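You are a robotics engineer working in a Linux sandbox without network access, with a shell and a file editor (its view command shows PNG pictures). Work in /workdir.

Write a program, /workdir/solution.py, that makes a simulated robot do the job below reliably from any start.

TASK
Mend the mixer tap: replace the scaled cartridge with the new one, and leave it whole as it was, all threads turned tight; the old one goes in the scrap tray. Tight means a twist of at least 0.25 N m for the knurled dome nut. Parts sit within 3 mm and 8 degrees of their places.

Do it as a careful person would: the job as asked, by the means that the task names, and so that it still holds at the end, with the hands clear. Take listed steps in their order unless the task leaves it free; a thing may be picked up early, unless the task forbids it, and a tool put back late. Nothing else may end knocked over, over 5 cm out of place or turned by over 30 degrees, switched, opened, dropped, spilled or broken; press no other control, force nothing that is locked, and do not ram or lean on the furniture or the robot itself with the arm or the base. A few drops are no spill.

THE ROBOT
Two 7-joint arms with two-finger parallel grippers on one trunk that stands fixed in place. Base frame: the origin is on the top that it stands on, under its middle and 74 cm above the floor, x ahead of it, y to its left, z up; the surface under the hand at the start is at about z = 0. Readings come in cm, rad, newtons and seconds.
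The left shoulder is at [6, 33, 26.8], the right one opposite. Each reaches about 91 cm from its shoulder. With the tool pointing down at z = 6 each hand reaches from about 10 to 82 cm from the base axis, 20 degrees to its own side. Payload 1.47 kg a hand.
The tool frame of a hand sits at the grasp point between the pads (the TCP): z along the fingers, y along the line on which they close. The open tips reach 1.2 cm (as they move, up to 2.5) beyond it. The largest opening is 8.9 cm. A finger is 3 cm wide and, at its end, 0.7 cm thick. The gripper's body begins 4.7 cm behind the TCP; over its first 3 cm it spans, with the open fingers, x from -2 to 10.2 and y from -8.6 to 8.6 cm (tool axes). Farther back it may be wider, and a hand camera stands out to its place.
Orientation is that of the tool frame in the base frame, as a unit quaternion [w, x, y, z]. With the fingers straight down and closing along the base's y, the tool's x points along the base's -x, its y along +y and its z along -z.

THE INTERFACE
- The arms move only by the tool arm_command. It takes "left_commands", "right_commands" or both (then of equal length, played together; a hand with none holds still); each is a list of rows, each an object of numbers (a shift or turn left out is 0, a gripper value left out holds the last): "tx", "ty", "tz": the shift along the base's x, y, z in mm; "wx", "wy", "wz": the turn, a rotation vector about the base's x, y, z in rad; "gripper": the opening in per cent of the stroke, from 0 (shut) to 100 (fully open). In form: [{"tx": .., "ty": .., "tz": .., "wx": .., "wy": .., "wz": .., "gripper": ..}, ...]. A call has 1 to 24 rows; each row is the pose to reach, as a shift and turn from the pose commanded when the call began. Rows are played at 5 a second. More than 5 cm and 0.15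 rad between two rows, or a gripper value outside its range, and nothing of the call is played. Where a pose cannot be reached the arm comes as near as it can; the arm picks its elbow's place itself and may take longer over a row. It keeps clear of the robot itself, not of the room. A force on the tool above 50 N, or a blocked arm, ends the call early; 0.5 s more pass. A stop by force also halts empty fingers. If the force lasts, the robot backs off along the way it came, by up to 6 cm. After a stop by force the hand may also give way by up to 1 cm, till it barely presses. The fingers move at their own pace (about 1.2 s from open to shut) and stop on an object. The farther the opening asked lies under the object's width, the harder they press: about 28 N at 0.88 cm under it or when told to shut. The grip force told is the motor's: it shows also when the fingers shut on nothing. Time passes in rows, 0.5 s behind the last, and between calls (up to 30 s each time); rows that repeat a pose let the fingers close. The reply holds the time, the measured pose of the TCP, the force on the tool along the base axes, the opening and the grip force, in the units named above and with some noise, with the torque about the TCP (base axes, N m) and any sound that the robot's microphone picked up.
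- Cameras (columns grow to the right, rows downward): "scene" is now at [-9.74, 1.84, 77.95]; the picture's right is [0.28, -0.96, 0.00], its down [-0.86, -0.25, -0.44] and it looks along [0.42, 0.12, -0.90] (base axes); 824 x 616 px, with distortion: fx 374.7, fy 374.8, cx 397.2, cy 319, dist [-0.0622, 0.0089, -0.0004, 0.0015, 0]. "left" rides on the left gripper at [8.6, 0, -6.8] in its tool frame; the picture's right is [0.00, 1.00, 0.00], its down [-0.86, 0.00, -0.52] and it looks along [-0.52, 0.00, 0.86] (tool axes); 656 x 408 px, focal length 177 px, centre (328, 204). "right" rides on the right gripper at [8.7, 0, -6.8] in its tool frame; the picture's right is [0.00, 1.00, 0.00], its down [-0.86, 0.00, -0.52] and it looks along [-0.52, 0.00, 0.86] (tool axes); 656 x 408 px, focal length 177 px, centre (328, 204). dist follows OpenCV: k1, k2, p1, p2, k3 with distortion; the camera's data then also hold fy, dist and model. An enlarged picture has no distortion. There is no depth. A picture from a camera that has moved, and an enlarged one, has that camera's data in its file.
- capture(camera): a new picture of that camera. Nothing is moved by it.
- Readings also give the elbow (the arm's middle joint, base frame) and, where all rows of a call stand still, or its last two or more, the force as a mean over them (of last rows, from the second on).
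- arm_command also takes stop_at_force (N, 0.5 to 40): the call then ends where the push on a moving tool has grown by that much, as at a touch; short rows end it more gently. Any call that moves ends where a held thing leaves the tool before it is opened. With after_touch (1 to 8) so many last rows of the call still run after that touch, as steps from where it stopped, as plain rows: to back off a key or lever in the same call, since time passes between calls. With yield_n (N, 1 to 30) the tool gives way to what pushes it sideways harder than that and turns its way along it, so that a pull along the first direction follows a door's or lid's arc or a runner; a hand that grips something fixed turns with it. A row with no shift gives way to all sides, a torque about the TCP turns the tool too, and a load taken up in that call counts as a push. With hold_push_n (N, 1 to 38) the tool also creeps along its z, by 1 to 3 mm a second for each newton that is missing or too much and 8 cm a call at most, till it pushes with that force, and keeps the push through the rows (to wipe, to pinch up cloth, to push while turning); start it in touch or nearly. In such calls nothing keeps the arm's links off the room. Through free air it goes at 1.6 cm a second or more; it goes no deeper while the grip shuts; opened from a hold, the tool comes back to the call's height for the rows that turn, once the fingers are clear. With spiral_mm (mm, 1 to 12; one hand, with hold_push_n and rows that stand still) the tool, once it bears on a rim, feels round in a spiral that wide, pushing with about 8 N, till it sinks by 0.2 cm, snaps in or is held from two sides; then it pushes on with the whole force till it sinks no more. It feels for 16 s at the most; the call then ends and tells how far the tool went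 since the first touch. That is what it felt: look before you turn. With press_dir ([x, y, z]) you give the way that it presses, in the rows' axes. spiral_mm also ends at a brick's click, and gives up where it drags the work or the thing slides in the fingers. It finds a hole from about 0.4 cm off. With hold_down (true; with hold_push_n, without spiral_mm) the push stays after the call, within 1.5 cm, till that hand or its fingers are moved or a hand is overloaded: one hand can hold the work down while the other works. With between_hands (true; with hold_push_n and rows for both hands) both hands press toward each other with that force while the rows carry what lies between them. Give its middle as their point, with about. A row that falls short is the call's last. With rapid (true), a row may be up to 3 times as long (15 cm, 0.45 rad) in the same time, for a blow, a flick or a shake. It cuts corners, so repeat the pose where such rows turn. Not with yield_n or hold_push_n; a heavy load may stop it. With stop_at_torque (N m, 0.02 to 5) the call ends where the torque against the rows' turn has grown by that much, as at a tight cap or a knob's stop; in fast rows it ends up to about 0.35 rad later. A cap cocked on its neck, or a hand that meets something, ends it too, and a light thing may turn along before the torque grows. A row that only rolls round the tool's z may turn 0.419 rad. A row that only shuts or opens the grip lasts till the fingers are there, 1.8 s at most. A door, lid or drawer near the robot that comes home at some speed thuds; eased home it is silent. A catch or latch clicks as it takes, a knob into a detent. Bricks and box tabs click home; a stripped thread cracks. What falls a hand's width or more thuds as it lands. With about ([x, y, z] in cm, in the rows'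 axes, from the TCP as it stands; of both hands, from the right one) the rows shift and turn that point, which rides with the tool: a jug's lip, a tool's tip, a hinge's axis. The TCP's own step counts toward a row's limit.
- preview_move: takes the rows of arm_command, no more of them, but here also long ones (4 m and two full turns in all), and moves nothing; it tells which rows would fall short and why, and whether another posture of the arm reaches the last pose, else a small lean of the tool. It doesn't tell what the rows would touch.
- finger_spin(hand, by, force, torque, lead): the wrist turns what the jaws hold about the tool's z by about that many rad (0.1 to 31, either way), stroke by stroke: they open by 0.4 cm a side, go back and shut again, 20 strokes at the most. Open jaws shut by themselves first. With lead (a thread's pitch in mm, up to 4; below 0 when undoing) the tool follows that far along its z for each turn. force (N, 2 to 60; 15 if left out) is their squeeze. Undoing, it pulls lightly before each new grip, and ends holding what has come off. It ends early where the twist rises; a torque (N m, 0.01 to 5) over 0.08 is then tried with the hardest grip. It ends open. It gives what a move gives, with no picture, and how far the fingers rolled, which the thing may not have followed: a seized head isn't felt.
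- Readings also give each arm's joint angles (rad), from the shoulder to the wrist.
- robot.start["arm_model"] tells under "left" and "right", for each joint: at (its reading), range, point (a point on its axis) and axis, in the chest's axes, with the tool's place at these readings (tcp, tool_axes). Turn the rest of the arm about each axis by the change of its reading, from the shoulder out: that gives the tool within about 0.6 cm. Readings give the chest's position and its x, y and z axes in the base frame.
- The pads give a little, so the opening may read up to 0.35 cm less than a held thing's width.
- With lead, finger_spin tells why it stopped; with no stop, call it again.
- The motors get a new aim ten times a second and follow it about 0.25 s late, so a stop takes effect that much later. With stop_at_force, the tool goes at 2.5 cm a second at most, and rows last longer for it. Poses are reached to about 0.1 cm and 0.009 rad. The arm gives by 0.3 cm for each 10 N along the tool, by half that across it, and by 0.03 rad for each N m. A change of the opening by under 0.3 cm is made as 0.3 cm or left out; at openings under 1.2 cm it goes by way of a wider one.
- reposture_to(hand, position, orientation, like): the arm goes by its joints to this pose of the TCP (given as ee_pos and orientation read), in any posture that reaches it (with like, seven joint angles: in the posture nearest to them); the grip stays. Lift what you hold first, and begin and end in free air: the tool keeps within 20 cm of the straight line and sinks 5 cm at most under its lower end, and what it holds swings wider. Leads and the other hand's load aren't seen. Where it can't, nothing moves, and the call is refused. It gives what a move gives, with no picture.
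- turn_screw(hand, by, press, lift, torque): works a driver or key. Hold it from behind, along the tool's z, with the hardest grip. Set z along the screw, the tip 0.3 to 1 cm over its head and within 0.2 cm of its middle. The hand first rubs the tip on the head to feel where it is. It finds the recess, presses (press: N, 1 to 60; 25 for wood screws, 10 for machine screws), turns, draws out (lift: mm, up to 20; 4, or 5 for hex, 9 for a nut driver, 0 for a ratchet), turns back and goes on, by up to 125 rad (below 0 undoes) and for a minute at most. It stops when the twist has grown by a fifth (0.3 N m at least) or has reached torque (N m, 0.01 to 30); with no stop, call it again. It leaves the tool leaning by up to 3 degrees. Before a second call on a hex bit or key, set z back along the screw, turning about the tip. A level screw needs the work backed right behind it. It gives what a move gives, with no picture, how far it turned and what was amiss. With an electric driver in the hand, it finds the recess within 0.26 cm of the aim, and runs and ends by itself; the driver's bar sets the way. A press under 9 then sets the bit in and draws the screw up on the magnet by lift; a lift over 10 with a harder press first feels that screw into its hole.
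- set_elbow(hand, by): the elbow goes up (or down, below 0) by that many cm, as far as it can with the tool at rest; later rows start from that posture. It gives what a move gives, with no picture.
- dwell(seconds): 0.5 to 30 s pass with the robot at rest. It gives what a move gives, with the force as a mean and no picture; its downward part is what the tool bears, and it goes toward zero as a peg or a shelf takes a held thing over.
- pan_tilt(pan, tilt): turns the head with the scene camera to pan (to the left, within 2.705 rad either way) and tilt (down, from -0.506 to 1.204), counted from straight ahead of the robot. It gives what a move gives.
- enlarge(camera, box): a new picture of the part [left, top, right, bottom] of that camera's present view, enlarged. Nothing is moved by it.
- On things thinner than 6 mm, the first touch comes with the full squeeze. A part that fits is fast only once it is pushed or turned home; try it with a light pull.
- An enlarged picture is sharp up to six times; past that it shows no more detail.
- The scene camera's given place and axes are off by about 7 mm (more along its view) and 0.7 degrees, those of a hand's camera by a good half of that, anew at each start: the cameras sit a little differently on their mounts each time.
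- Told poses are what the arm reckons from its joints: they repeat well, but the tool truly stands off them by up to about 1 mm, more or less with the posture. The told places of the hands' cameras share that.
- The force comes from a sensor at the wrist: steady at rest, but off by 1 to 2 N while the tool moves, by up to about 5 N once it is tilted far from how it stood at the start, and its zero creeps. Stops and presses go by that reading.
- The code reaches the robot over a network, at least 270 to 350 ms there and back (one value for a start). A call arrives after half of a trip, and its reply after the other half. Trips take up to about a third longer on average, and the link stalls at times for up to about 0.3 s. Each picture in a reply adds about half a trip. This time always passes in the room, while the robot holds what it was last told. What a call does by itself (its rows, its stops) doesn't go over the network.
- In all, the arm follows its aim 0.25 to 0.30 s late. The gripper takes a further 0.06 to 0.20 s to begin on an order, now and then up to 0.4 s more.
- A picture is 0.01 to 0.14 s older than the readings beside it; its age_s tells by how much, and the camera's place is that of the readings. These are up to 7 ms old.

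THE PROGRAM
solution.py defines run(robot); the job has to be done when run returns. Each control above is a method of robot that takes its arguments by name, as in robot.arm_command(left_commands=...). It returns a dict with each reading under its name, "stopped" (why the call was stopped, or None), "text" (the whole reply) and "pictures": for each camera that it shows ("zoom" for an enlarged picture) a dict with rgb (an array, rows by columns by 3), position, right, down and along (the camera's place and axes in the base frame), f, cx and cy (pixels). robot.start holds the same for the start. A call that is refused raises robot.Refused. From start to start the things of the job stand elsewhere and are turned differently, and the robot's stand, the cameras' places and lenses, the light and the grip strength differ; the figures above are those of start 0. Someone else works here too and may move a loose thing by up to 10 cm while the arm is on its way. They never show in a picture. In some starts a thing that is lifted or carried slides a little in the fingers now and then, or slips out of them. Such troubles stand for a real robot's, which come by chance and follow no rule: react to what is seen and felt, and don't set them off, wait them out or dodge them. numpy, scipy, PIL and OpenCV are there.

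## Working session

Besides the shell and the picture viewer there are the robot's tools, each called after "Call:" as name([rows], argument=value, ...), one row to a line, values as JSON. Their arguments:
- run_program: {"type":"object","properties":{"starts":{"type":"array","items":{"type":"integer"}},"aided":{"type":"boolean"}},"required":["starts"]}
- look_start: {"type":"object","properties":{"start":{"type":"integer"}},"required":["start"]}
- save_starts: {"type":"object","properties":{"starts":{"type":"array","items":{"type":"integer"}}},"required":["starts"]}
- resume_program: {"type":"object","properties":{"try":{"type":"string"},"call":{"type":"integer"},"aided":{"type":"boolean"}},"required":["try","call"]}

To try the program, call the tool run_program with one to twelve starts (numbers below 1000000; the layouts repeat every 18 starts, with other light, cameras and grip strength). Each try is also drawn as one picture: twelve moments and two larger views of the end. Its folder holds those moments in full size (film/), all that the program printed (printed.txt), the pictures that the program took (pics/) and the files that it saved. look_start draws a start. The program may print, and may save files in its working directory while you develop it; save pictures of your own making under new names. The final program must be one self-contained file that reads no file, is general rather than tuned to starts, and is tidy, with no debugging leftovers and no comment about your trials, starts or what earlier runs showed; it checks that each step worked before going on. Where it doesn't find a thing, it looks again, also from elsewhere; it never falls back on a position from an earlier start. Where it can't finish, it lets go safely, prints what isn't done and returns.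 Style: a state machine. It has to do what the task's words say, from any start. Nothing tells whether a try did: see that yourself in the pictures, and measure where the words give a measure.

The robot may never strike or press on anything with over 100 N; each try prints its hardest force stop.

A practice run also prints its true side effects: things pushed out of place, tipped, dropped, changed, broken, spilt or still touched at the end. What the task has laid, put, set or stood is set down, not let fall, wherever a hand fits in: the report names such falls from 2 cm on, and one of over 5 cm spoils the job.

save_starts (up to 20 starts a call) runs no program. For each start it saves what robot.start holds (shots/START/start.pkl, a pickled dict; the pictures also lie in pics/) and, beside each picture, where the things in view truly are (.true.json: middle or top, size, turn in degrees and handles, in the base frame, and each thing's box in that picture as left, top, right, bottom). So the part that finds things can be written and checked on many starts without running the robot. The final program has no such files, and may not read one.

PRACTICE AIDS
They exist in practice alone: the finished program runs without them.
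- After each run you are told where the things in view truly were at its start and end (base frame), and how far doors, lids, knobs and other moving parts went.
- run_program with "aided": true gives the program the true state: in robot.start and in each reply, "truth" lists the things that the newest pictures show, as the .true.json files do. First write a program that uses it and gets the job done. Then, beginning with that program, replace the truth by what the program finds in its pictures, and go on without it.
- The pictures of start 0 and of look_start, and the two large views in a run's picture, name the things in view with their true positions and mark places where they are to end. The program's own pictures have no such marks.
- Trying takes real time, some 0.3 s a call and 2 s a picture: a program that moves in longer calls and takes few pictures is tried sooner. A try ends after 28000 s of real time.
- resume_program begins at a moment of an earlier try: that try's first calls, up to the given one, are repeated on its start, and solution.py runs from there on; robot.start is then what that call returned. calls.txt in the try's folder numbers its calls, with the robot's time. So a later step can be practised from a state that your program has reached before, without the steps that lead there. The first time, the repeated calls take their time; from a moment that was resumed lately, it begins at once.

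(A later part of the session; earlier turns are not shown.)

```bash
cd /workdir && ls -la . src dev && cat src/a_geom.py src/b_arm.py
```

```text
.:
total 68
drwxr-xr-x  8 agent agent  4096 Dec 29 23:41 .
drwxr-xr-x 22 root  root   4096 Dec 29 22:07 ..
drwxr-xr-x  3 agent agent  4096 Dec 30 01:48 dev
drwxr-xr-x  2 agent agent  4096 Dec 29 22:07 pics
drwxr-xr-x 22 agent agent  4096 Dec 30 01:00 runs
drwxr-xr-x 20 agent agent  4096 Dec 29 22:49 shots
-rw-r--r--  1 agent agent 36572 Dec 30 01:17 solution.py
drwxr-xr-x  2 agent agent  4096 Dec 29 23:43 src
drwxr-xr-x  3 agent agent  4096 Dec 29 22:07 start0

dev:
total 25112
drwxr-xr-x 3 agent agent    4096 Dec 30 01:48 .
drwxr-xr-x 8 agent agent    4096 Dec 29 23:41 ..
-rw-r--r-- 1 agent agent     915 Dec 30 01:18 c1.py
-rw-r--r-- 1 agent agent    1800 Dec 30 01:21 cal0.pkl
-rw-r--r-- 1 agent agent    2162 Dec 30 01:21 cal0.py
-rw-r--r-- 1 agent agent     240 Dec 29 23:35 cal009.npy
-rw-r--r-- 1 agent agent    1162 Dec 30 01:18 data.py
-rw-r--r-- 1 agent agent    3467 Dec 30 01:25 dims.py
-rw-r--r-- 1 agent agent    1448 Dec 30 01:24 f1.py
-rw-r--r-- 1 agent agent    2043 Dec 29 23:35 g1.py
-rw-r--r-- 1 agent agent    2010 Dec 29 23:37 g2.py
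-rw-r--r-- 1 agent agent    1239 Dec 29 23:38 g3.py
-rw-r--r-- 1 agent agent     814 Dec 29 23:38 g4.py
-rw-r--r-- 1 agent agent    1439 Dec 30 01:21 h2.py
-rw-r--r-- 1 agent agent    2003 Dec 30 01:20 hough.py
-rw-r--r-- 1 agent agent   12427 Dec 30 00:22 job0.py
-rw-r--r-- 1 agent agent     942 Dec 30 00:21 lm.py
-rw-r--r-- 1 agent agent 4151069 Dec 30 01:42 m.png
-rw-r--r-- 1 agent agent     644 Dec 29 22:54 mont.py
-rw-r--r-- 1 agent agent     963 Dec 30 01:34 o1.py
-rw-r--r-- 1 agent agent     449 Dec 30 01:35 o2.py
-rw-r--r-- 1 agent agent    1181 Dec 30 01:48 p1.py
-rw-r--r-- 1 agent agent    1268 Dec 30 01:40 r1.py
-rw-r--r-- 1 agent agent    1696 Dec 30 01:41 s1.py
-rw-r--r-- 1 agent agent    1604 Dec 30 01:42 s2.py
-rw-r--r-- 1 agent agent 2192929 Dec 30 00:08 sheet_left_0.png
-rw-r--r-- 1 agent agent 2216295 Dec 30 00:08 sheet_left_1.png
-rw-r--r-- 1 agent agent 2137845 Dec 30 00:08 sheet_left_2.png
-rw-r--r-- 1 agent agent 2225291 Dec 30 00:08 sheet_right_0.png
-rw-r--r-- 1 agent agent 2162480 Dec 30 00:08 sheet_right_1.png
-rw-r--r-- 1 agent agent 2141876 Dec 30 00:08 sheet_right_2.png
-rw-r--r-- 1 agent agent 2728082 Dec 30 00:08 sheet_scene_0.png
-rw-r--r-- 1 agent agent 2756445 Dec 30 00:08 sheet_scene_1.png
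-rw-r--r-- 1 agent agent 2820353 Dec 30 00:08 sheet_scene_2.png
drwxr-xr-x 2 agent agent    4096 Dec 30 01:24 src_v0
-rw-r--r-- 1 agent agent    1016 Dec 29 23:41 t1.py
-rw-r--r-- 1 agent agent     768 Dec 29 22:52 tab.py
-rw-r--r-- 1 agent agent    1833 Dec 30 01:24 vis.py
-rw-r--r-- 1 agent agent     815 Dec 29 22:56 x1.py
-rw-r--r-- 1 agent agent    1096 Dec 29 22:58 x2.py
-rw-r--r-- 1 agent agent     489 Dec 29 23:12 x3.py
-rw-r--r-- 1 agent agent    1314 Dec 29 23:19 x4.py
-rw-r--r-- 1 agent agent    1362 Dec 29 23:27 x5.py
-rw-r--r-- 1 agent agent    2027 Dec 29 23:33 x6.py
-rw-r--r-- 1 agent agent    3168 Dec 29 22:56 xlib.py

src:
total 68
drwxr-xr-x 2 agent agent  4096 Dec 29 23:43 .
drwxr-xr-x 8 agent agent  4096 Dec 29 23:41 ..
-rw-r--r-- 1 agent agent  7586 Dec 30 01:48 a_geom.py
-rw-r--r-- 1 agent agent  9717 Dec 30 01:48 b_arm.py
-rw-r--r-- 1 agent agent  6786 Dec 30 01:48 c_parts.py
-rw-r--r-- 1 agent agent 16030 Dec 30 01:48 d_vision.py
-rw-r--r-- 1 agent agent 12926 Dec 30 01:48 e_plan.py
"""Replace the cartridge of a mixer tap.

Lengths are in cm, angles in rad, forces in N. A pose is a 4 x 4 matrix in the
base frame. The origin of a part lies on its axis, at its foot; the spout of the
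tap and the handle of the lever point along their -y.
"""
import itertools
from collections import Counter
from functools import cached_property
from typing import NamedTuple

import cv2
import numpy as np
from scipy import ndimage
from scipy.optimize import least_squares
from scipy.spatial import ConvexHull
from scipy.spatial.transform import Rotation


class Setback(Exception):
    """A step did not work out; the job takes stock and tries again."""


# ---------------------------------------------------------------- poses

def shift(x=0.0, y=0.0, z=0.0):
    pose = np.eye(4)
    pose[:3, 3] = x, y, z
    return pose


def turn(x=0.0, y=0.0, z=0.0):
    pose = np.eye(4)
    pose[:3, :3] = cv2.Rodrigues(np.array([x, y, z], float))[0]
    return pose


def standing(x, y, z=0.0, yaw=0.0):
    return shift(x, y, z) @ turn(z=yaw)


def inverse(pose):
    return np.linalg.inv(pose)


def carry(pose, points):
    return np.asarray(points, float) @ pose[:3, :3].T + pose[:3, 3]


def place_of(pose):
    return pose[:3, 3].copy()


def rotvec_of(pose):
    return Rotation.from_matrix(pose[:3, :3]).as_rotvec()


def yaw_of(pose):
    return np.arctan2(pose[1, 0], pose[0, 0])


def tilt_of(pose):
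    return np.arccos(np.clip(pose[2, 2], -1.0, 1.0))


def apart(a, b):
    """Distance and angle between two poses."""
    return np.linalg.norm(a[:3, 3] - b[:3, 3]), np.linalg.norm(rotvec_of(inverse(a) @ b))


def blend(a, b, share):
    pose = turn(*share * rotvec_of(b @ inverse(a))) @ a
    pose[:3, 3] = a[:3, 3] + share * (b[:3, 3] - a[:3, 3])
    return pose


def wrapped(angle, period=2 * np.pi):
    return (angle + period / 2) % period - period / 2


def unit(vectors):
    return vectors / np.maximum(np.linalg.norm(vectors, axis=-1, keepdims=True), 1e-9)


def straight(start, goal, step=3.0):
    """Poses on the way from one pose to another, short enough for rows."""
    distance, angle = apart(start, goal)
    count = int(max(1, np.ceil(distance / step - 0.01), np.ceil(angle / 0.13)))
    return [blend(start, goal, (i + 1) / count) for i in range(count)]


def cheapest(options):
    """The choices of some (cost, choice) pairs in the order of their costs; a cost of None rules one out."""
    return [choice for _, choice in sorted((pair for pair in options if pair[0] is not None), key=lambda pair: pair[0])]


DOWN = turn(x=np.pi)


# ---------------------------------------------------------------- shapes

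class Solid:
    """The convex hull of some points."""

    def __init__(self, points):
        self.corners = np.array(points, float)
        bounds = np.c_[np.r_[np.eye(3), -np.eye(3)], np.r_[-self.corners.max(0), self.corners.min(0)]]
        planes = np.unique(np.round(np.r_[ConvexHull(self.corners).equations, bounds], 5), axis=0)
        self.normals, self.offsets = planes[:, :3], planes[:, 3]

    def distance(self, points):
        """A lower bound of the distance from the surface; below 0 inside."""
        return (points @ self.normals.T + self.offsets).max(-1)

    def entry(self, eye, points, skin=0.0):
        """The share of the way from the eye to each point at which the solid begins, else inf."""
        outside = self.normals @ eye + self.offsets + skin
        rate = (points - eye) @ self.normals.T
        share = -outside / np.where(np.abs(rate) < 1e-9, 1e-9, rate)
        enters = np.where(rate <= -1e-9, share, 0.0).max(1)
        leaves = np.where(rate > -1e-9, share, np.inf).min(1)
        return np.where(enters < leaves, enters, np.inf)


def circle(radius, z=0.0, count=32):
    angles = np.arange(count) * 2 * np.pi / count
    return np.c_[radius * np.cos(angles), radius * np.sin(angles), np.full(count, z)]


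def lathe(*profile):
    return Solid(np.vstack([circle(radius, z) for radius, z in profile]))


def grid(xs, ys, zs):
    return np.array(list(itertools.product(xs, ys, zs)), float)


def block(xs, ys, zs):
    return Solid(grid(xs, ys, zs))


def beam(*sections):
    """A bar along y; each section is (y, half width, bottom, top)."""
    return Solid([(x, y, z) for y, half, bottom, top in sections for x in (-half, half) for z in (bottom, top)])


def ring(radius, z, x=0.0, y=0.0, count=36):
    """A closed line whose sides touch a level circle."""
    corners = circle(radius / np.cos(np.pi / count), z, count) + [x, y, 0]
    return np.r_[corners, corners[:1]]


def frame_of(xs, ys, z):
    """A closed line round a level rectangle."""
    return [(xs[i], ys[j], z) for i, j in ((0, 0), (1, 0), (1, 1), (0, 1), (0, 0))]


class Shape:
    """A thing as solids, and what a camera sees of it: creases, round sides and spots of colour."""

    def __init__(self, solids, creases=(), barrels=(), spots=(), spacing=0.35):
        self.solids, self.barrels, self.spacing = list(solids), list(barrels), spacing
        self.creases, self.spots = list(creases), list(spots)
        points, tangents = [np.zeros((0, 3))], [np.zeros((0, 3))]
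        for line in self.creases:
            for a, b in zip(np.array(line[:-1], float), np.array(line[1:], float)):
                count = max(1, round(np.linalg.norm(b - a) / spacing))
                points.append(a + np.outer((np.arange(count) + 0.5) / count, b - a))
                tangents.append(np.tile(unit(b - a), (count, 1)))
        self.points, self.tangents = np.vstack(points), np.vstack(tangents)
        self.corners = np.vstack([solid.corners for solid in self.solids])
        self.middle = (self.corners.min(0) + self.corners.max(0)) / 2
        self.radius = np.linalg.norm(self.corners - self.middle, axis=1).max()
        outline = np.r_[self.corners[::5], self.points[::6]]
        self.balls = np.c_[outline, np.zeros(len(outline))]

    def gap(self, points, radii, enough=6.0):
        """The least distance of some balls in the thing's own frame, as far as it is small."""
        near = np.linalg.norm(points - self.middle, axis=1) - radii < self.radius + enough
        if not near.any():
            return enough
        return min(enough, *((solid.distance(points[near]) - radii[near]).min() for solid in self.solids))

    def grounded(self, pose):
        """A pose moved so that the thing touches level ground, with its middle over the origin."""
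        return shift(*-carry(pose, self.middle)[:2], -carry(pose, self.corners)[:, 2].min()) @ pose

    def hides(self, eye, points):
        """Which points the thing hides from an eye, all in its own frame."""
        return np.any([solid.entry(eye, points, skin=0.04) < 1 for solid in self.solids], axis=0)

    def edges(self, eye):
        """Points and directions of the edges that an eye sees, all in the thing's own frame."""
        points, tangents = [self.points], [self.tangents]
        away, bearing = np.hypot(*eye[:2]), np.arctan2(eye[1], eye[0])
        for (radius, low, high), side in itertools.product(self.barrels, (-1, 1)):
            if away > 1.1 * radius:
                angle = bearing + side * np.arccos(radius / away)
                heights = np.arange(low + self.spacing / 2, high, self.spacing)
                points.append(np.array([(radius * np.cos(angle), radius * np.sin(angle), z) for z in heights]))
                tangents.append(np.tile([0.0, 0.0, 1.0], (len(heights), 1)))
        points, tangents = np.vstack(points), np.vstack(tangents)
        seen = ~self.hides(eye, points)
        return points[seen], tangents[seen]


# ---------------------------------------------------------------- arms

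STROKE = 8.9
ROLL_LIMIT = 2.75
ROWS_PER_CALL = 20


def tip_reach(opening):
    """How far the finger tips stand beyond the TCP: they swing forward as they shut."""
    return np.sqrt(5.47 ** 2 - (3.5 - (STROKE - opening) / 2) ** 2) - 3.0


def finger_balls(opening):
    """The two fingers with their links as balls (x, y, z, radius) in the tool frame."""
    one = [(x * half, out, -back, radius)
           for half, out, back, radius in ((0.6, 0.35, 0.4, 0.4), (0.8, 0.4, 1.1, 0.45), (1.0, 0.4, 1.8, 0.45),
                                           (1.0, 0.6, 2.6, 0.65), (0.8, 0.9, 3.5, 0.9), (0.7, 1.2, 4.7, 1.1),
                                           (0.5, 2.6, 6.1, 1.5))
           for x in (-1, 0, 1)]
    one = np.array(one) + [0, opening / 2, tip_reach(opening), 0]
    return np.r_[one, one * [1, -1, 1, 1]]


PALM_BALLS = np.array([
    (0, -3.2, -7, 2.5), (0, 0, -7, 2.5), (0, 3.2, -7, 2.5), (0, -2.4, -11, 3.9), (0, 2.4, -11, 3.9),
    (0, -5.8, -14.5, 1.9), (0, 5.8, -14.5, 1.9), (0, 0, -15, 4.5), (0, 0, -20, 4.6), (0, 0, -25, 5.6),
    (8.7, 0, -6.9, 2.3), (6.7, 0, -9, 1.4), (4.8, 0, -11, 1.4), (-4.4, 0, -10.5, 3.0)])


def moved_balls(pose, balls):
    return np.c_[carry(pose, balls[:, :3]), balls[:, 3]]


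def ball_gap(some, others):
    return (np.linalg.norm(some[:, None, :3] - others[:, :3], axis=2) - some[:, 3:] - others[:, 3]).min()


def hand_balls(opening):
    return np.r_[finger_balls(opening), PALM_BALLS]


class Link:
    """Passes calls to the robot; keeps the newest readings, the sounds heard and the pictures that still hold."""

    def __init__(self, robot):
        self.robot, self.now = robot, robot.start
        self.pictures = dict(robot.start["pictures"])
        self.sounds = []

    def call(self, name, **arguments):
        try:
            reply = getattr(self.robot, name)(**arguments)
        except self.robot.Refused as refusal:
            raise Setback(f"{name} was refused: {refusal}") from refusal
        if name not in ("capture", "enlarge", "preview_move"):
            self.now, self.pictures = reply, {}
        self.sounds += [line for line in reply["text"].splitlines() if line.startswith("heard")]
        return reply


class Arm:
    """One arm: its readings, its kinematics and its moves."""

    def __init__(self, link, side):
        self.link, self.side = link, side
        model = link.now["arm_model"][side]
        chest = np.array(link.now["chest position"])
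        self.rest = np.array(model["at"])
        self.limits = np.array(model["range"])
        self.axes = unit(np.array(model["axis"]))
        self.pivots = np.array(model["point"]) + chest
        self.rest_tool = self.pose
        self.shoulder = self.pivots[0]
        self.sense = np.sign(self.axes[0, 2])
        self.aim = self.pose
        self.held, self.hold = None, None

    def reading(self, name):
        return np.array(self.link.now[f"{self.side}_{name}"], float)

    @property
    def pose(self):
        pose = shift(*self.reading("ee_pos"))
        pose[:3, :3] = Rotation.from_quat(np.roll(self.reading("orientation"), -1)).as_matrix()
        return pose

    @property
    def opening(self):
        return float(self.reading("grip_width"))

    @property
    def force(self):
        return self.reading("ft_force")

    @property
    def load_pose(self):
        """Where the held part is."""
        return self.pose @ inverse(self.hold.tool)

    def polar(self, point):
        """Distance and bearing of a point from the arm's foot."""
        x, y = np.asarray(point)[:2] - self.shoulder[:2]
        return np.hypot(x, y), np.arctan2(y, x)

    def roll(self, tool):
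        """The wrist's roll from its middle, where the camera faces away from the arm's foot."""
        return wrapped(yaw_of(tool) - self.polar(tool[:3, 3] - 25 * tool[:3, 2])[1])

    def forward(self, joints):
        """The tool's pose and each joint's axis and pivot at these joint angles."""
        chain, axes, pivots = np.eye(4), [], []
        for axis, pivot, angle in zip(self.axes, self.pivots, joints - self.rest):
            axes.append(chain[:3, :3] @ axis)
            pivots.append(carry(chain, pivot))
            chain = chain @ shift(*pivot) @ turn(*axis * angle) @ shift(*-pivot)
        return chain @ self.rest_tool, np.array(axes), np.array(pivots)

    def posture(self, tool):
        """The joint angles with the elbow on top that reach a pose, or None."""
        upper, fore, bend, kink = 29.77, 35.12, 0.177, 0.223
        wrist = tool[:3, 3] - 24.7 * tool[:3, 2]
        reach, bearing = self.polar(wrist)
        out, up = reach - 7.6, wrist[2] - self.shoulder[2]
        span = np.clip(np.hypot(out, up), 12.0, 64.0)
        lift = np.arctan2(out, up) - bend - np.arccos((upper ** 2 + span ** 2 - fore ** 2) / (2 * upper * span))
        elbow = np.pi + bend + kink - np.arccos((upper ** 2 + fore ** 2 - span ** 2) / (2 * upper * fore))
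        joints = np.array([self.sense * bearing, lift, 0, elbow, 0, np.pi - lift - elbow, -self.sense * self.roll(tool)])
        free = [0, 1, 3, 4, 5, 6]
        for _ in range(20):
            pose, axes, pivots = self.forward(joints)
            miss = np.r_[tool[:3, 3] - pose[:3, 3], 20 * rotvec_of(tool @ inverse(pose))]
            if np.linalg.norm(miss) < 0.03:
                inside = (joints > self.limits[:, 0] + 0.05) & (joints < self.limits[:, 1] - 0.05)
                return joints if inside.all() and abs(joints[6]) < ROLL_LIMIT and joints[3] > 0.7 else None
            rates = np.c_[np.cross(axes, pose[:3, 3] - pivots), 20 * axes][free]
            step = np.linalg.solve(rates @ rates.T + 0.3 * np.eye(6), rates @ miss)
            joints[free] += step / max(1.0, np.abs(step).max() / 0.4)
        return None

    def link_balls(self, joints):
        """The upper arm and the forearm as balls; their housings stand out sideways at the joints."""
        _, axes, pivots = self.forward(joints)
        upper = [pivots[1] + share * (pivots[2] - pivots[1]) + self.sense * inward * axes[1]
                 for share, inward in ((0, 0), (0, 7.5), (0.3, 7), (0.45, 2), (0.7, 0), (0.9, 0))]
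        sleeve = pivots[4] - axes[4] * np.sign(axes[4] @ (pivots[4] - pivots[3])) * 20
        fore = [pivots[3] + share * (sleeve - pivots[3]) + self.sense * inward * axes[3]
                for share, inward in ((0, 1), (0, -6.5), (0.5, -6.5), (1, -6))] + list(np.linspace(sleeve, pivots[4], 4))
        centres = np.array(upper + fore + [pivots[5] + 5.5 * self.sense * axes[5]])
        return np.c_[centres, np.full(len(centres), 5.8)]

    def foot_balls(self):
        return np.c_[np.linspace(self.shoulder * [1, 1, 0], self.shoulder, 7), [6.6, 5.5, 5.3, 5.3, 5.5, 5.8, 5.8]]

    def balls(self):
        """The whole arm with its hand as it stands."""
        hand = moved_balls(self.pose, hand_balls(self.opening))
        return np.r_[self.foot_balls(), self.link_balls(self.reading("joint angles")), hand]

    def rows(self, poses, opening=None):
        rows, turned = [], np.zeros(3)
        for pose in poses:
            short = rotvec_of(pose @ inverse(self.aim))
            turned = min((short + laps * 2 * np.pi * unit(short) for laps in (0, -1, 1)),
                         key=lambda way: np.linalg.norm(way - turned))
            step = np.r_[10 * (pose[:3, 3] - self.aim[:3, 3]), turned]
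            rows.append(dict(zip(("tx", "ty", "tz", "wx", "wy", "wz"), step.tolist())))
            if opening is not None:
                rows[-1]["gripper"] = float(np.clip(100 * opening / STROKE, 0, 100))
        return {f"{self.side}_commands": rows}

    def can_follow(self, poses):
        """Asks the robot whether it can go through these poses without meeting itself."""
        chosen = np.unique(np.linspace(0, len(poses) - 1, 24).round().astype(int))
        reply = self.link.call("preview_move", **self.rows([poses[i] for i in chosen]))
        return "fall short" not in reply["text"]

    def play(self, poses, opening=None, **options):
        """Plays poses as rows; tells why the arm stopped early, or None."""
        for first in range(0, len(poses), ROWS_PER_CALL):
            batch = poses[first:first + ROWS_PER_CALL]
            reply = self.link.call("arm_command", **self.rows(batch, opening), **options)
            if reply["stopped"] or "hold_push_n" in options:
                self.aim = self.pose
                return reply["stopped"]
            self.aim = batch[-1]
        return None

    def line(self, goal, step=3.0, **options):
        """Moves the tool straight to a pose; tells why it stopped early, or None."""
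        return self.play(straight(self.aim, goal, step), **options)

    def grip(self, opening):
        self.play([self.aim], opening)

    def force_at_rest(self):
        self.play([self.aim] * 3)
        return self.force

    def settle(self, slack):
        """Takes the usual posture, in steps so small that the tool swings out by less than the slack."""
        now, usual = self.reading("joint angles"), self.posture(self.aim)
        if usual is None or np.abs(usual - now).max() < 0.08:
            return
        count = int(np.sqrt(apart(self.forward((now + usual) / 2)[0], self.aim)[0] / slack)) + 1
        quaternion = np.roll(Rotation.from_matrix(self.aim[:3, :3]).as_quat(), 1)
        for like in np.linspace(now, usual, count + 1)[1:] if count < 5 else []:
            self.link.call("reposture_to", hand=self.side, position=self.aim[:3, 3].tolist(),
                           orientation=quaternion.tolist(), like=like.tolist())
        if apart(self.pose, self.aim)[0] > 0.3:
            self.aim = self.pose
```

```bash
cd /workdir && cat src/c_parts.py src/d_vision.py
```

```text
# ---------------------------------------------------------------- the things of the job

PARTS = ("lever", "nut", "old", "new")
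NAMES = {"lever": "lever", "nut": "dome nut", "old": "scaled cartridge", "new": "new cartridge",
         "whole": "tap", "tray": "scrap tray", "leaflet": "leaflet"}
SEAT_HEIGHT = {"lever": 12.4, "nut": 9.6, "old": 7.7, "new": 7.7}
CLEAR_HEIGHT = {"lever": 14.2, "nut": 14.2, "old": 10.7, "new": 10.7}
PLATE_TOP, TRAY_FLOOR = 1.0, 0.4


def tap_shape():
    bolts = [ring(0.41, 1.3, x, y, count=12) for x in (-5.6, 5.6) for y in (-4.6, 4.6)]
    spout = [(-1.5, -3, 7.35), (-1.5, -12.3, 7.45), (1.5, -12.3, 7.45), (1.5, -3, 7.35)]
    plate = np.r_[grid((-6, -4.3, 4.3, 6), (-3, -1, 1, 3), [1]), grid((-4, -2, 0, 2, 4), (-5, 5), [1])]
    around = np.r_[grid((-8.5, 8.5), (-5, 0, 5), [0]), grid((-5, 0, 5), (-7.5, 7.5), [0])]
    return Shape([block((-7, 7), (-6, 6), (0, 1)), lathe((2.65, 1), (2.65, 9.5)), lathe((2.05, 9.5), (2.05, 10.7)),
                  beam((-2, 1.5, 5.2, 7.34), (-12.3, 1.5, 5.2, 7.45))],
                 bolts + [frame_of((-6.98, 6.98), (-5.98, 5.98), 0.97), spout, ring(2.65, 9.52), ring(2.04, 10.7)],
                 spots=[("navy", plate), ("green", around), ("bare", grid([0], np.arange(-11.5, -3.5), [7.45]))],
                 spacing=0.7)


def lever_shape():
    def on_handle(x, y, depth):
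        return x, y, 2.56 - 0.1 * y - depth

    rims = [[on_handle(x, y, depth) for x, y in ((-1.04, -1.5), (-1.04, -8.7), (1.04, -8.7), (1.04, -1.5))]
            for depth in (0.08, 0.65)]
    dots = [ring(0.28, 2.6, x, 0.39, count=12) for x in (-0.39, 0.39)]
    faces = [on_handle(0, y, depth) for y in np.arange(-8, -2.0) for depth in (0, 0.7)]
    return Shape([lathe((1.89, 0), (1.89, 2.22), (1.69, 2.56)), beam((-0.95, 1.04, 2.0, 2.58), (-8.7, 1.04, 2.78, 3.35))],
                 [ring(1.69, 2.56), ring(1.89, 0, count=18)] + dots + rims, [(1.89, 0.3, 2.2)],
                 [("bare", np.r_[faces, circle(1.2, 2.56, 6), circle(1.3, 0, 6)])], 0.45)


def nut_shape():
    return Shape([lathe((2.62, 0), (2.62, 1.75), (2.36, 2.3), (1.22, 2.56))],
                 [ring(1.22, 2.56), ring(2.36, 2.3, count=48), ring(2.62, 1.14), ring(2.62, 0), ring(2.1, 0)],
                 [(2.62, 0, 1.75)], [("bare", np.r_[circle(1.8, 2.44, 12), circle(2.35, 0, 12)])])


def cartridge_shape(colour):
    square = [(-0.5, -0.5), (0.5, -0.5), (0.5, 0.5), (-0.5, 0.5)]
    stem = [[(x, y, 4.25), (x, y, 6.3)] for x, y in square] + [frame_of((-0.35, 0.35), (-0.49, 0.49), 6.49)]
    lugs = [[(side * x, y, z) for x, y in ((1.73, -0.2), (2.0, -0.2), (2.0, 0.2), (1.73, 0.2))]
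            for side in (-1, 1) for z in (2.46, 3.1)]
    lugs += [[(x, y, 2.46), (x, y, 3.1)] for x in (-2.0, 2.0) for y in (-0.2, 0.2)]
    body = np.r_[circle(1.73, 0.8, 8), circle(1.73, 2.0, 8), circle(1.45, 3.15, 8), circle(1.0, 0, 4)]
    return Shape([lathe((1.73, 0), (1.73, 3.15)), lathe((1.14, 3.15), (1.14, 4.1), (1.04, 4.25)),
                  Solid(np.r_[grid((-0.5, 0.5), (-0.5, 0.5), (4.25, 6.3)), grid((-0.35, 0.35), (-0.49, 0.49), [6.49])]),
                  block((-2.0, 2.0), (-0.2, 0.2), (2.46, 3.1))],
                 [ring(1.73, 0), ring(1.73, 3.15), ring(1.14, 3.15), ring(1.12, 4.18, count=24)] + stem + lugs,
                 [(1.73, 0, 3.15), (1.14, 3.15, 4.1)],
                 [(colour, body), ("pale", np.r_[circle(1.14, 3.8, 6), circle(0.5, 5.5, 4), circle(0.2, 6.49, 3)])], 0.25)


def tray_shape():
    around = np.r_[grid((-7.7, 7.7), (-4, 0, 4), [0]), grid((-4, 0, 4), (-6.7, 6.7), [0])]
    sides = [[(x, -4.3, 3), (x, 4.3, 3)] for x in (-6.5, 6.5)] + [[(-5.3, y, 3), (5.3, y, 3)] for y in (-5.5, 5.5)]
    walls = [block(xs, (-5.5, 5.5), (0, 3)) for xs in ((-6.5, -6), (6, 6.5))]
    walls += [block((-6.5, 6.5), ys, (0, 3)) for ys in ((-5.5, -5), (5, 5.5))]
    return Shape(walls + [block((-6.5, 6.5), (-5.5, 5.5), (0, TRAY_FLOOR))], sides,
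                 spots=[("red", grid((-5.6, -2, 2, 5.6), (-4.6, -1.5, 1.5, 4.6), [3])), ("green", around)], spacing=0.8)


def leaflet_shape():
    def on_face(spots):
        return np.array([(u, -9.65 + 0.494 * v, 0.87 * v) for u, v in spots])

    border = on_face([(-21, 0), (21, 0), (21, 30.45), (-21, 30.45), (-21, 0)])
    paper = on_face([(u, v) for u in (-20, -7, 7, 20) for v in (1, 7, 13.5, 20, 26)] + [(0, 29), (10, 29), (19, 29)])
    print_ = on_face([(-17, 18), (-12, 18), (-4, 4), (1, 4), (9.5, 3.5), (9.5, 9.5), (13, 3.5), (13, 9.5)])
    return Shape([Solid([(x, y, z) for x in (-21, 21) for y, z in ((-9.65, 0), (5.4, 26.5), (9.65, 0))])], [border],
                 spots=[("pale", paper), ("dark", print_), ("green", grid(np.arange(-20, 21, 5), [-12.5], [0]))],
                 spacing=2.0)


def whole_shape(tap, nut, lever):
    """The tap with its nut and lever on."""
    pieces = ((tap, shift()), (nut, shift(z=SEAT_HEIGHT["nut"])), (lever, shift(z=SEAT_HEIGHT["lever"])))
    return Shape([Solid(carry(pose, solid.corners)) for shape, pose in pieces for solid in shape.solids],
                 [carry(pose, line) for shape, pose in pieces for line in shape.creases], (),
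                 [(colour, carry(pose, points)) for shape, pose in (pieces[0], pieces[2]) for colour, points in shape.spots])


def rests(shape, tilts, yaws):
    """The poses in which a thing may lie on level ground, with its middle over the origin."""
    return [shape.grounded(turn(z=yaw) @ tilt) for tilt in tilts for yaw in np.radians(yaws)]


SHAPES = {"tap": tap_shape(), "lever": lever_shape(), "nut": nut_shape(), "old": cartridge_shape("bare"),
          "new": cartridge_shape("blue"), "tray": tray_shape(), "leaflet": leaflet_shape()}
SHAPES["whole"] = whole_shape(SHAPES["tap"], SHAPES["nut"], SHAPES["lever"])
ALL_ROUND = range(0, 360, 10)
UPRIGHT = {name: rests(SHAPES[name], [shift()], yaws) for name, yaws in (
    ("whole", ALL_ROUND), ("tray", range(0, 180, 10)), ("leaflet", range(-200, 21, 6)), ("lever", ALL_ROUND),
    ("nut", [0]), ("old", range(0, 180, 20)), ("new", range(0, 180, 20)))}
TOPPLED = {"lever": rests(SHAPES["lever"], [turn(x=0.098) @ turn(y=angle) for angle in (-np.pi / 2, np.pi / 2)]
                          + [turn(x=-0.08) @ turn(y=np.pi)], ALL_ROUND),
           "nut": rests(SHAPES["nut"], [turn(x=np.pi)], [0]) + rests(SHAPES["nut"], [turn(x=np.pi / 2)], ALL_ROUND),
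           "old": rests(SHAPES["old"], [turn(x=np.pi / 2)], ALL_ROUND),
           "new": rests(SHAPES["new"], [turn(x=np.pi / 2)], ALL_ROUND)}
ALIKE_TURNS = {name: np.radians(turns) for name, turns in (
    ("lever", [0]), ("nut", range(0, 360, 15)), ("old", [0, 180]), ("new", [0, 180]))}
CAMERA_MAST = [block((-10, 8), (-2.5, 2.5), (7, 11)), lathe((5.5, 0), (5.5, 8)),
               Solid(np.r_[circle(2.5, 10) - [3, 0, 0], circle(2.5, 45) - [11, 0, 0]])]


# ---------------------------------------------------------------- pictures

DIRECTIONS = 8


def ramp(values, zero, one):
    return np.clip((values - zero) / (one - zero), 0, 1)


def camera_pose(picture):
    pose = shift(*picture["position"])
    pose[:3, :3] = Rotation.from_matrix(np.c_[picture["right"], picture["down"], picture["along"]]).as_matrix()
    return pose


class View:
    """A picture with its camera."""

    def __init__(self, picture, correction=np.eye(4), told=None):
        self.rgb = picture["rgb"]
        self.told = camera_pose(picture) if told is None else told
        self.focal = np.array([picture["f"], picture.get("fy", picture["f"])], float)
        self.centre = np.array([picture["cx"], picture["cy"]]) - 0.5
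        self.dist = np.array(picture.get("dist", np.zeros(5)), float)
        self.size = np.array(self.rgb.shape[1::-1])
        self.correct(correction)

    def correct(self, correction):
        """Moves the camera by what is known of the error of its mount."""
        self.camera = self.told @ correction
        self.eye = place_of(self.camera)

    def project(self, points):
        local = (np.asarray(points, float) - self.eye) @ self.camera[:3, :3]
        flat = np.clip(local[..., :2] / np.maximum(local[..., 2:], 1e-3), -2.5, 2.5)
        square = flat[..., :1] ** 2 + flat[..., 1:] ** 2
        return self.centre + self.focal * flat * (1 + square * (self.dist[0] + square * self.dist[1]))

    def scale(self, point):
        """Pixels per cm at a point."""
        return self.focal[0] / max((point - self.eye) @ self.camera[:3, 2], 3.0)

    def shows(self, pixels, border=0):
        return ((pixels >= border) & (pixels <= self.size - 1 - border)).all(-1)

    def on_level(self, pixels, z):
        """Where the rays through some pixels meet a level plane."""
        seen = (np.asarray(pixels, float) - self.centre) / self.focal
        flat = seen
        for _ in range(5):
            square = (flat ** 2).sum(-1, keepdims=True)
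            flat = seen / (1 + square * (self.dist[0] + square * self.dist[1]))
        rays = np.concatenate([flat, np.ones_like(flat[..., :1])], -1) @ self.camera[:3, :3].T
        return self.eye + rays * (z - self.eye[2]) / np.minimum(rays[..., 2:], -1e-3)

    def sample(self, image, pixels):
        """Values of an image of this view's size at some pixels."""
        flat = np.asarray(pixels, np.float32).reshape(-1, 2)
        padded = np.r_[flat, np.zeros((-len(flat) % 512, 2), np.float32)].reshape(-1, 512, 2)
        values = cv2.remap(image, padded[..., 0], padded[..., 1], cv2.INTER_LINEAR, borderMode=cv2.BORDER_REPLICATE)
        return values.reshape((-1,) + image.shape[2:])[:len(flat)].reshape(np.shape(pixels)[:-1] + image.shape[2:])

    def normals(self, points, tangents):
        """The directions in the picture across some edges."""
        along = unit(self.project(points + 0.01 * tangents) - self.project(points))
        return along[:, ::-1] * [1, -1]

    @cached_property
    def colours(self):
        """How much each pixel has of each colour, with the green mat as the standard of light and tint."""
        red, green, blue = np.log(cv2.GaussianBlur(self.rgb, (0, 0), 0.8).astype(np.float32) + 6).transpose(2, 0, 1)
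        leafy, warm = 2 * green - red - blue, red - blue
        mat = (leafy > 0.27) & (np.abs(warm) < 0.35)
        tint, level = (np.median(warm[mat]), np.median(green[mat])) if mat.mean() > 0.01 else (0.0, 4.6)
        warm, light = warm - tint, green - level
        grassy = ramp(leafy, 0.16, 0.28) * ramp(np.abs(warm), 0.4, 0.25)
        ruddy = ramp(-leafy, 0.4, 0.7) * ramp(warm, 0.5, 0.8)
        navy = ramp(-warm, 0.08, 0.2) * ramp(-warm, 0.9, 0.7) * ramp(leafy, 0.25, 0.12) * ramp(light, 0.4, 0.1)
        ground = np.minimum(grassy + ruddy + navy, 1)
        return {"green": grassy, "red": ruddy, "navy": navy, "ground": ground, "bare": 1 - ground,
                "blue": ramp(-warm, 0.5, 0.8),
                "pale": ramp(np.abs(leafy), 0.22, 0.12) * ramp(np.abs(warm), 0.4, 0.25) * ramp(light, -0.3, 0.1),
                "dark": (1 - grassy) * ramp(light, 0.2, -0.2)}

    @cached_property
    def gradients(self):
        """The products of the picture's gradients, in units of a faint edge."""
        smooth = cv2.GaussianBlur(np.log(self.rgb.astype(np.float32) + 25), (0, 0), 1.0)
        across, down = cv2.Sobel(smooth, -1, 1, 0) / 8, cv2.Sobel(smooth, -1, 0, 1) / 8
        products = np.dstack([(across * across).sum(2), (across * down).sum(2), (down * down).sum(2)])
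        return products / (0.02 + 2 * np.sqrt(np.median(products[..., 0] + products[..., 2]))) ** 2


def contrast(products, normals):
    """How clear an edge across some normals is, from 0 to 1."""
    x, y = normals[..., 0], normals[..., 1]
    across = products[..., 0] * x * x + 2 * products[..., 1] * x * y + products[..., 2] * y * y
    along = products[..., 0] + products[..., 2] - across
    strength = np.maximum(np.sqrt(np.maximum(across, 0)) - 1.5 * np.sqrt(np.maximum(along, 0)), 0)
    return strength / (strength + 1)


def moved(pose, motion, frame):
    """A pose after a small shift and turn along the axes of a frame."""
    return frame @ shift(*motion[:3]) @ turn(*motion[3:]) @ inverse(frame) @ pose


class Trace:
    """The edges of a thing that a view should show, and what the picture has within some reach of them."""

    def __init__(self, view, shape, pose, hidden, reach):
        points, tangents = shape.edges(carry(inverse(pose), view.eye))
        placed = carry(pose, points)
        seen = view.shows(view.project(placed), 4) & ~hidden(view, placed)
        self.view, self.points = view, points[seen]
        self.pixels = view.project(placed[seen])
        self.normals = view.normals(placed[seen], tangents[seen] @ pose[:3, :3].T)
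        self.scale = view.scale(carry(pose, shape.middle))
        self.half = int(np.clip(np.ceil(2 * reach * self.scale), 6, 240))
        self.ladder = 0.5 * np.arange(-self.half, self.half + 1)
        self.strength = np.zeros((0, len(self.ladder)))
        if seen.any():
            rungs = self.pixels[:, None] + self.ladder[:, None] * self.normals[:, None]
            self.strength = contrast(view.sample(view.gradients, rungs), self.normals[:, None])

    def offsets(self, pose):
        """How many pixels across themselves the edges move when the thing has another pose."""
        return ((self.view.project(carry(pose, self.points)) - self.pixels) * self.normals).sum(1)

    def agreement(self, offsets, slack):
        """The sum of the contrast met with each column of offsets."""
        width = max(1.0, 2 * slack * self.scale)
        near = ndimage.gaussian_filter1d(ndimage.maximum_filter1d(self.strength, 2 * int(width / 2) + 1), width / 2)
        rungs = np.clip(np.round(2 * offsets).astype(int) + self.half, 0, 2 * self.half)
        return np.take_along_axis(near, rungs, 1).sum(0)

    def nearest(self, offsets, slack):
        """The offsets and contrasts of the best edges near some offsets."""
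        width = max(1.2, slack * self.scale)
        crests = np.where(self.strength >= ndimage.maximum_filter1d(self.strength, 3), self.strength, 0)
        merit = crests * np.exp(-0.5 * ((self.ladder - offsets[:, None]) / width) ** 2)
        return self.ladder[merit.argmax(1)], merit.max(1)


class Fit:
    """The pose at which a shape's edges best match some views, and the share of them that is then met."""

    def __init__(self, shape, views, pose, spread, hidden, frame=None):
        frame = shift(*carry(pose, shape.middle)) if frame is None else frame
        spread = np.maximum(spread, 1e-4)
        draws = np.random.default_rng(0).normal(size=(6, 1500))
        motion = np.zeros(6)
        reach = 2 * max(spread[:3].max(), spread[3:].max() * shape.radius, 0.05)
        while True:
            now = moved(pose, motion, frame)
            traces = [Trace(view, shape, now, hidden, 1.5 * reach) for view in views]
            self.traces = traces = [trace for trace in traces if len(trace.points)]
            self.pose, self.count, self.support = now, sum(len(trace.points) for trace in traces), 0.0
            if self.count < 12:
                return
            if reach < 0.04:
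                break
            rates = [np.column_stack([trace.offsets(moved(pose, motion + step, frame)) / 1e-3
                                      for step in 1e-3 * np.eye(6)]) for trace in traces]
            stiffness = sum(rate.T @ rate / trace.scale ** 2 for rate, trace in zip(rates, traces)) / self.count
            steps = np.linalg.cholesky(np.linalg.inv(stiffness / (reach / 2.5) ** 2 + np.diag(spread ** -2.0))) @ draws
            merit = sum(trace.agreement(rate @ steps, reach / 6) for rate, trace in zip(rates, traces))
            step = steps[:, np.argmax(merit / self.count - 0.002 * (((motion + steps.T) / spread) ** 2).sum(1))]
            for _ in range(2):
                normal, pull = np.diag(spread ** -2.0), -motion / spread ** 2
                for rate, trace in zip(rates, traces):
                    target, weight = trace.nearest(rate @ step, reach / 6)
                    weight = weight ** 2 / (2.0 + 0.03 * trace.scale) ** 2
                    normal, pull = normal + rate.T @ (weight[:, None] * rate), pull + rate.T @ (weight * target)
                step = np.linalg.solve(normal, pull)
            motion, reach = motion + step, reach / 2.5
        met = [trace.nearest(np.zeros(len(trace.points)), 0.05)[1] for trace in traces]
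        self.support = float(ramp(np.concatenate(met), 0.2, 0.5).mean())


class Search:
    """Tries a shape at many places and turns in one view, by its colours and edges."""

    def __init__(self, view, hidden):
        self.view = view
        columns, rows = np.meshgrid(*(np.arange(1.5, size, 4) for size in view.size))
        covered = hidden(view, view.on_level(np.c_[columns.ravel(), rows.ravel()], 1.5)).reshape(rows.shape)
        self.open = cv2.resize(1 - covered.astype(np.float32), tuple(view.size))
        self.open[[0, -1]] = self.open[:, [0, -1]] = 0
        self.colours = {colour: share * self.open for colour, share in view.colours.items()}
        angles = np.arange(DIRECTIONS) * np.pi / DIRECTIONS
        self.edges = np.float32([contrast(view.gradients, normal) for normal in np.c_[np.cos(angles), np.sin(angles)]])

    def guesses(self, shape, rests, places, step, count):
        """The most likely poses of a shape on some places that lie a step apart, the best first."""
        span, height = 0.5 * shape.radius, min(0.5 * shape.middle[2], 2.0)
        inside, outside = (self.view.sample(self.colours[shape.spots[0][0]], self.view.project(places[:, None] + probes))
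                           for probes in (grid(*[np.linspace(-span, span, 5)] * 2, [height]),
                                          circle(shape.radius + 1.5, height, 16)))
        votes = inside.mean(1) * (1 - outside.mean(1)) ** 4
        found = []
        for _ in range(count):
            if not len(votes) or votes.max() < 0.03:
                break
            distances = np.linalg.norm(places - places[votes.argmax()], axis=1)
            found += self.best_in(shape, rests, places[distances < 0.6 * shape.radius + 1.0], step)
            votes[distances < 0.6 * shape.radius + 0.5] = 0
        return sorted(found, key=lambda guess: -guess[0])

    def best_in(self, shape, rests, places, step):
        view, centre = self.view, places.mean(0)
        width = 2 * int(np.clip(round(0.6 * step * view.scale(centre + shape.middle * [0, 0, 1])), 1, 30)) + 1
        edges = np.array([cv2.dilate(each, np.ones((width, width), np.uint8)) * self.open for each in self.edges])
        found = []
        for rest in rests:
            pose = shift(*centre) @ rest
            scores = self.scores(shape, pose, places - centre, edges)
            found.append((scores.max(), shift(*places[scores.argmax()]) @ rest))
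        found.sort(key=lambda guess: -guess[0])
        kinds = {}
        for score, pose in found:
            kinds.setdefault(round(tilt_of(pose)), (score, pose))
        return list(kinds.values())

    def scores(self, shape, pose, shifts, edges):
        """How well the picture agrees with a shape at a pose and at some shifts from it, from 0 to 1."""
        view = self.view

        def mean(images, points, layers=0):
            columns, rows = np.clip(view.project(shifts[:, None] + points) + 0.5, 0, view.size - 1).astype(int).T
            return images[layers, rows, columns].sum(0) / np.maximum(self.open[rows, columns].sum(0), 0.6 * len(points))

        eye = carry(inverse(pose), view.eye)
        points, tangents = shape.edges(eye)
        spots = [(colour, carry(pose, each[~shape.hides(eye, each)])) for colour, each in shape.spots]
        if len(points) < 8 or not len(spots[0][1]):
            return np.zeros(len(shifts))
        chosen = np.linspace(0, len(points) - 1, min(len(points), 70)).astype(int)
        points = carry(pose, points[chosen])
        normals = view.normals(points, tangents[chosen] @ pose[:3, :3].T)
        layers = np.round(np.arctan2(normals[:, 1], normals[:, 0]) / np.pi * DIRECTIONS).astype(int) % DIRECTIONS
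        if all(colour != "green" for colour, _ in spots):
            spots.append(("ground", self.around(shape, pose)))
        shares = np.array([mean(self.colours[colour][None], each) for colour, each in spots if len(each)])
        return mean(edges, points, layers[:, None]) * np.sqrt(shares.mean(0) * (0.2 + 0.8 * shares.min(0)))

    def around(self, shape, pose):
        """Points on the ground that are seen just outside a shape."""
        pixels = self.view.project(carry(pose, shape.corners))
        outward = circle(1.0, count=14)[:, :2]
        rim = pixels[(pixels @ outward.T).argmax(0)] + 0.8 * self.view.scale(place_of(pose)) * outward
        return self.view.on_level(rim, 0.0)


class Mat:
    """A map of where the table's green mat has been seen."""

    CELL, LOW, HIGH = 0.5, np.array([-20.0, -95.0]), np.array([100.0, 95.0])

    def __init__(self):
        xs, ys = (np.arange(low, high, self.CELL) for low, high in zip(self.LOW, self.HIGH))
        self.points = grid(xs, ys, [0]).reshape(len(xs), len(ys), 3)
        self.seen = np.zeros(self.points.shape[:2], bool)
        self.depth = np.zeros(self.seen.shape)
        bearings = np.radians(np.arange(-45, 46, 15))
        self.ahead = np.c_[np.cos(bearings), np.sin(bearings), 0 * bearings]
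        self.limits = np.zeros(len(bearings))

    def add(self, view):
        pixels = view.project(self.points)
        green = (view.sample(view.colours["green"], pixels) > 0.9) & view.shows(pixels, 3)
        self.seen |= ndimage.binary_opening(green, iterations=4)
        labels, count = ndimage.label(self.seen)
        if count:
            table = labels == 1 + np.argmax(np.bincount(labels.ravel())[1:])
            self.limits = (self.points[table] @ self.ahead.T).max(0)
            hull = cv2.convexHull(np.argwhere(table)[:, ::-1].astype(np.int32))
            inside = cv2.fillConvexPoly(np.zeros(table.shape, np.uint8), hull, 1)
            self.depth = ndimage.distance_transform_edt(np.pad(inside, 1))[1:-1, 1:-1] * self.CELL

    def room_ahead(self, points):
        """How far points lie before the mat's far edge, where a wall may stand."""
        return (self.limits - points @ self.ahead.T).min(1)

    def margin(self, points):
        """How far points lie inside the mat's edge."""
        cells = np.clip(np.round((points[..., :2] - self.LOW) / self.CELL), 0, np.array(self.depth.shape) - 1).astype(int)
        return self.depth[cells[..., 0], cells[..., 1]]

    def places(self, step, centre=(0, 0), radius=np.inf):
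        """Points on the mat, a step apart."""
        every = max(1, round(step / self.CELL))
        points = self.points[::every, ::every][self.depth[::every, ::every] > 0]
        return points[np.linalg.norm(points[:, :2] - np.asarray(centre)[:2], axis=1) < radius]
```

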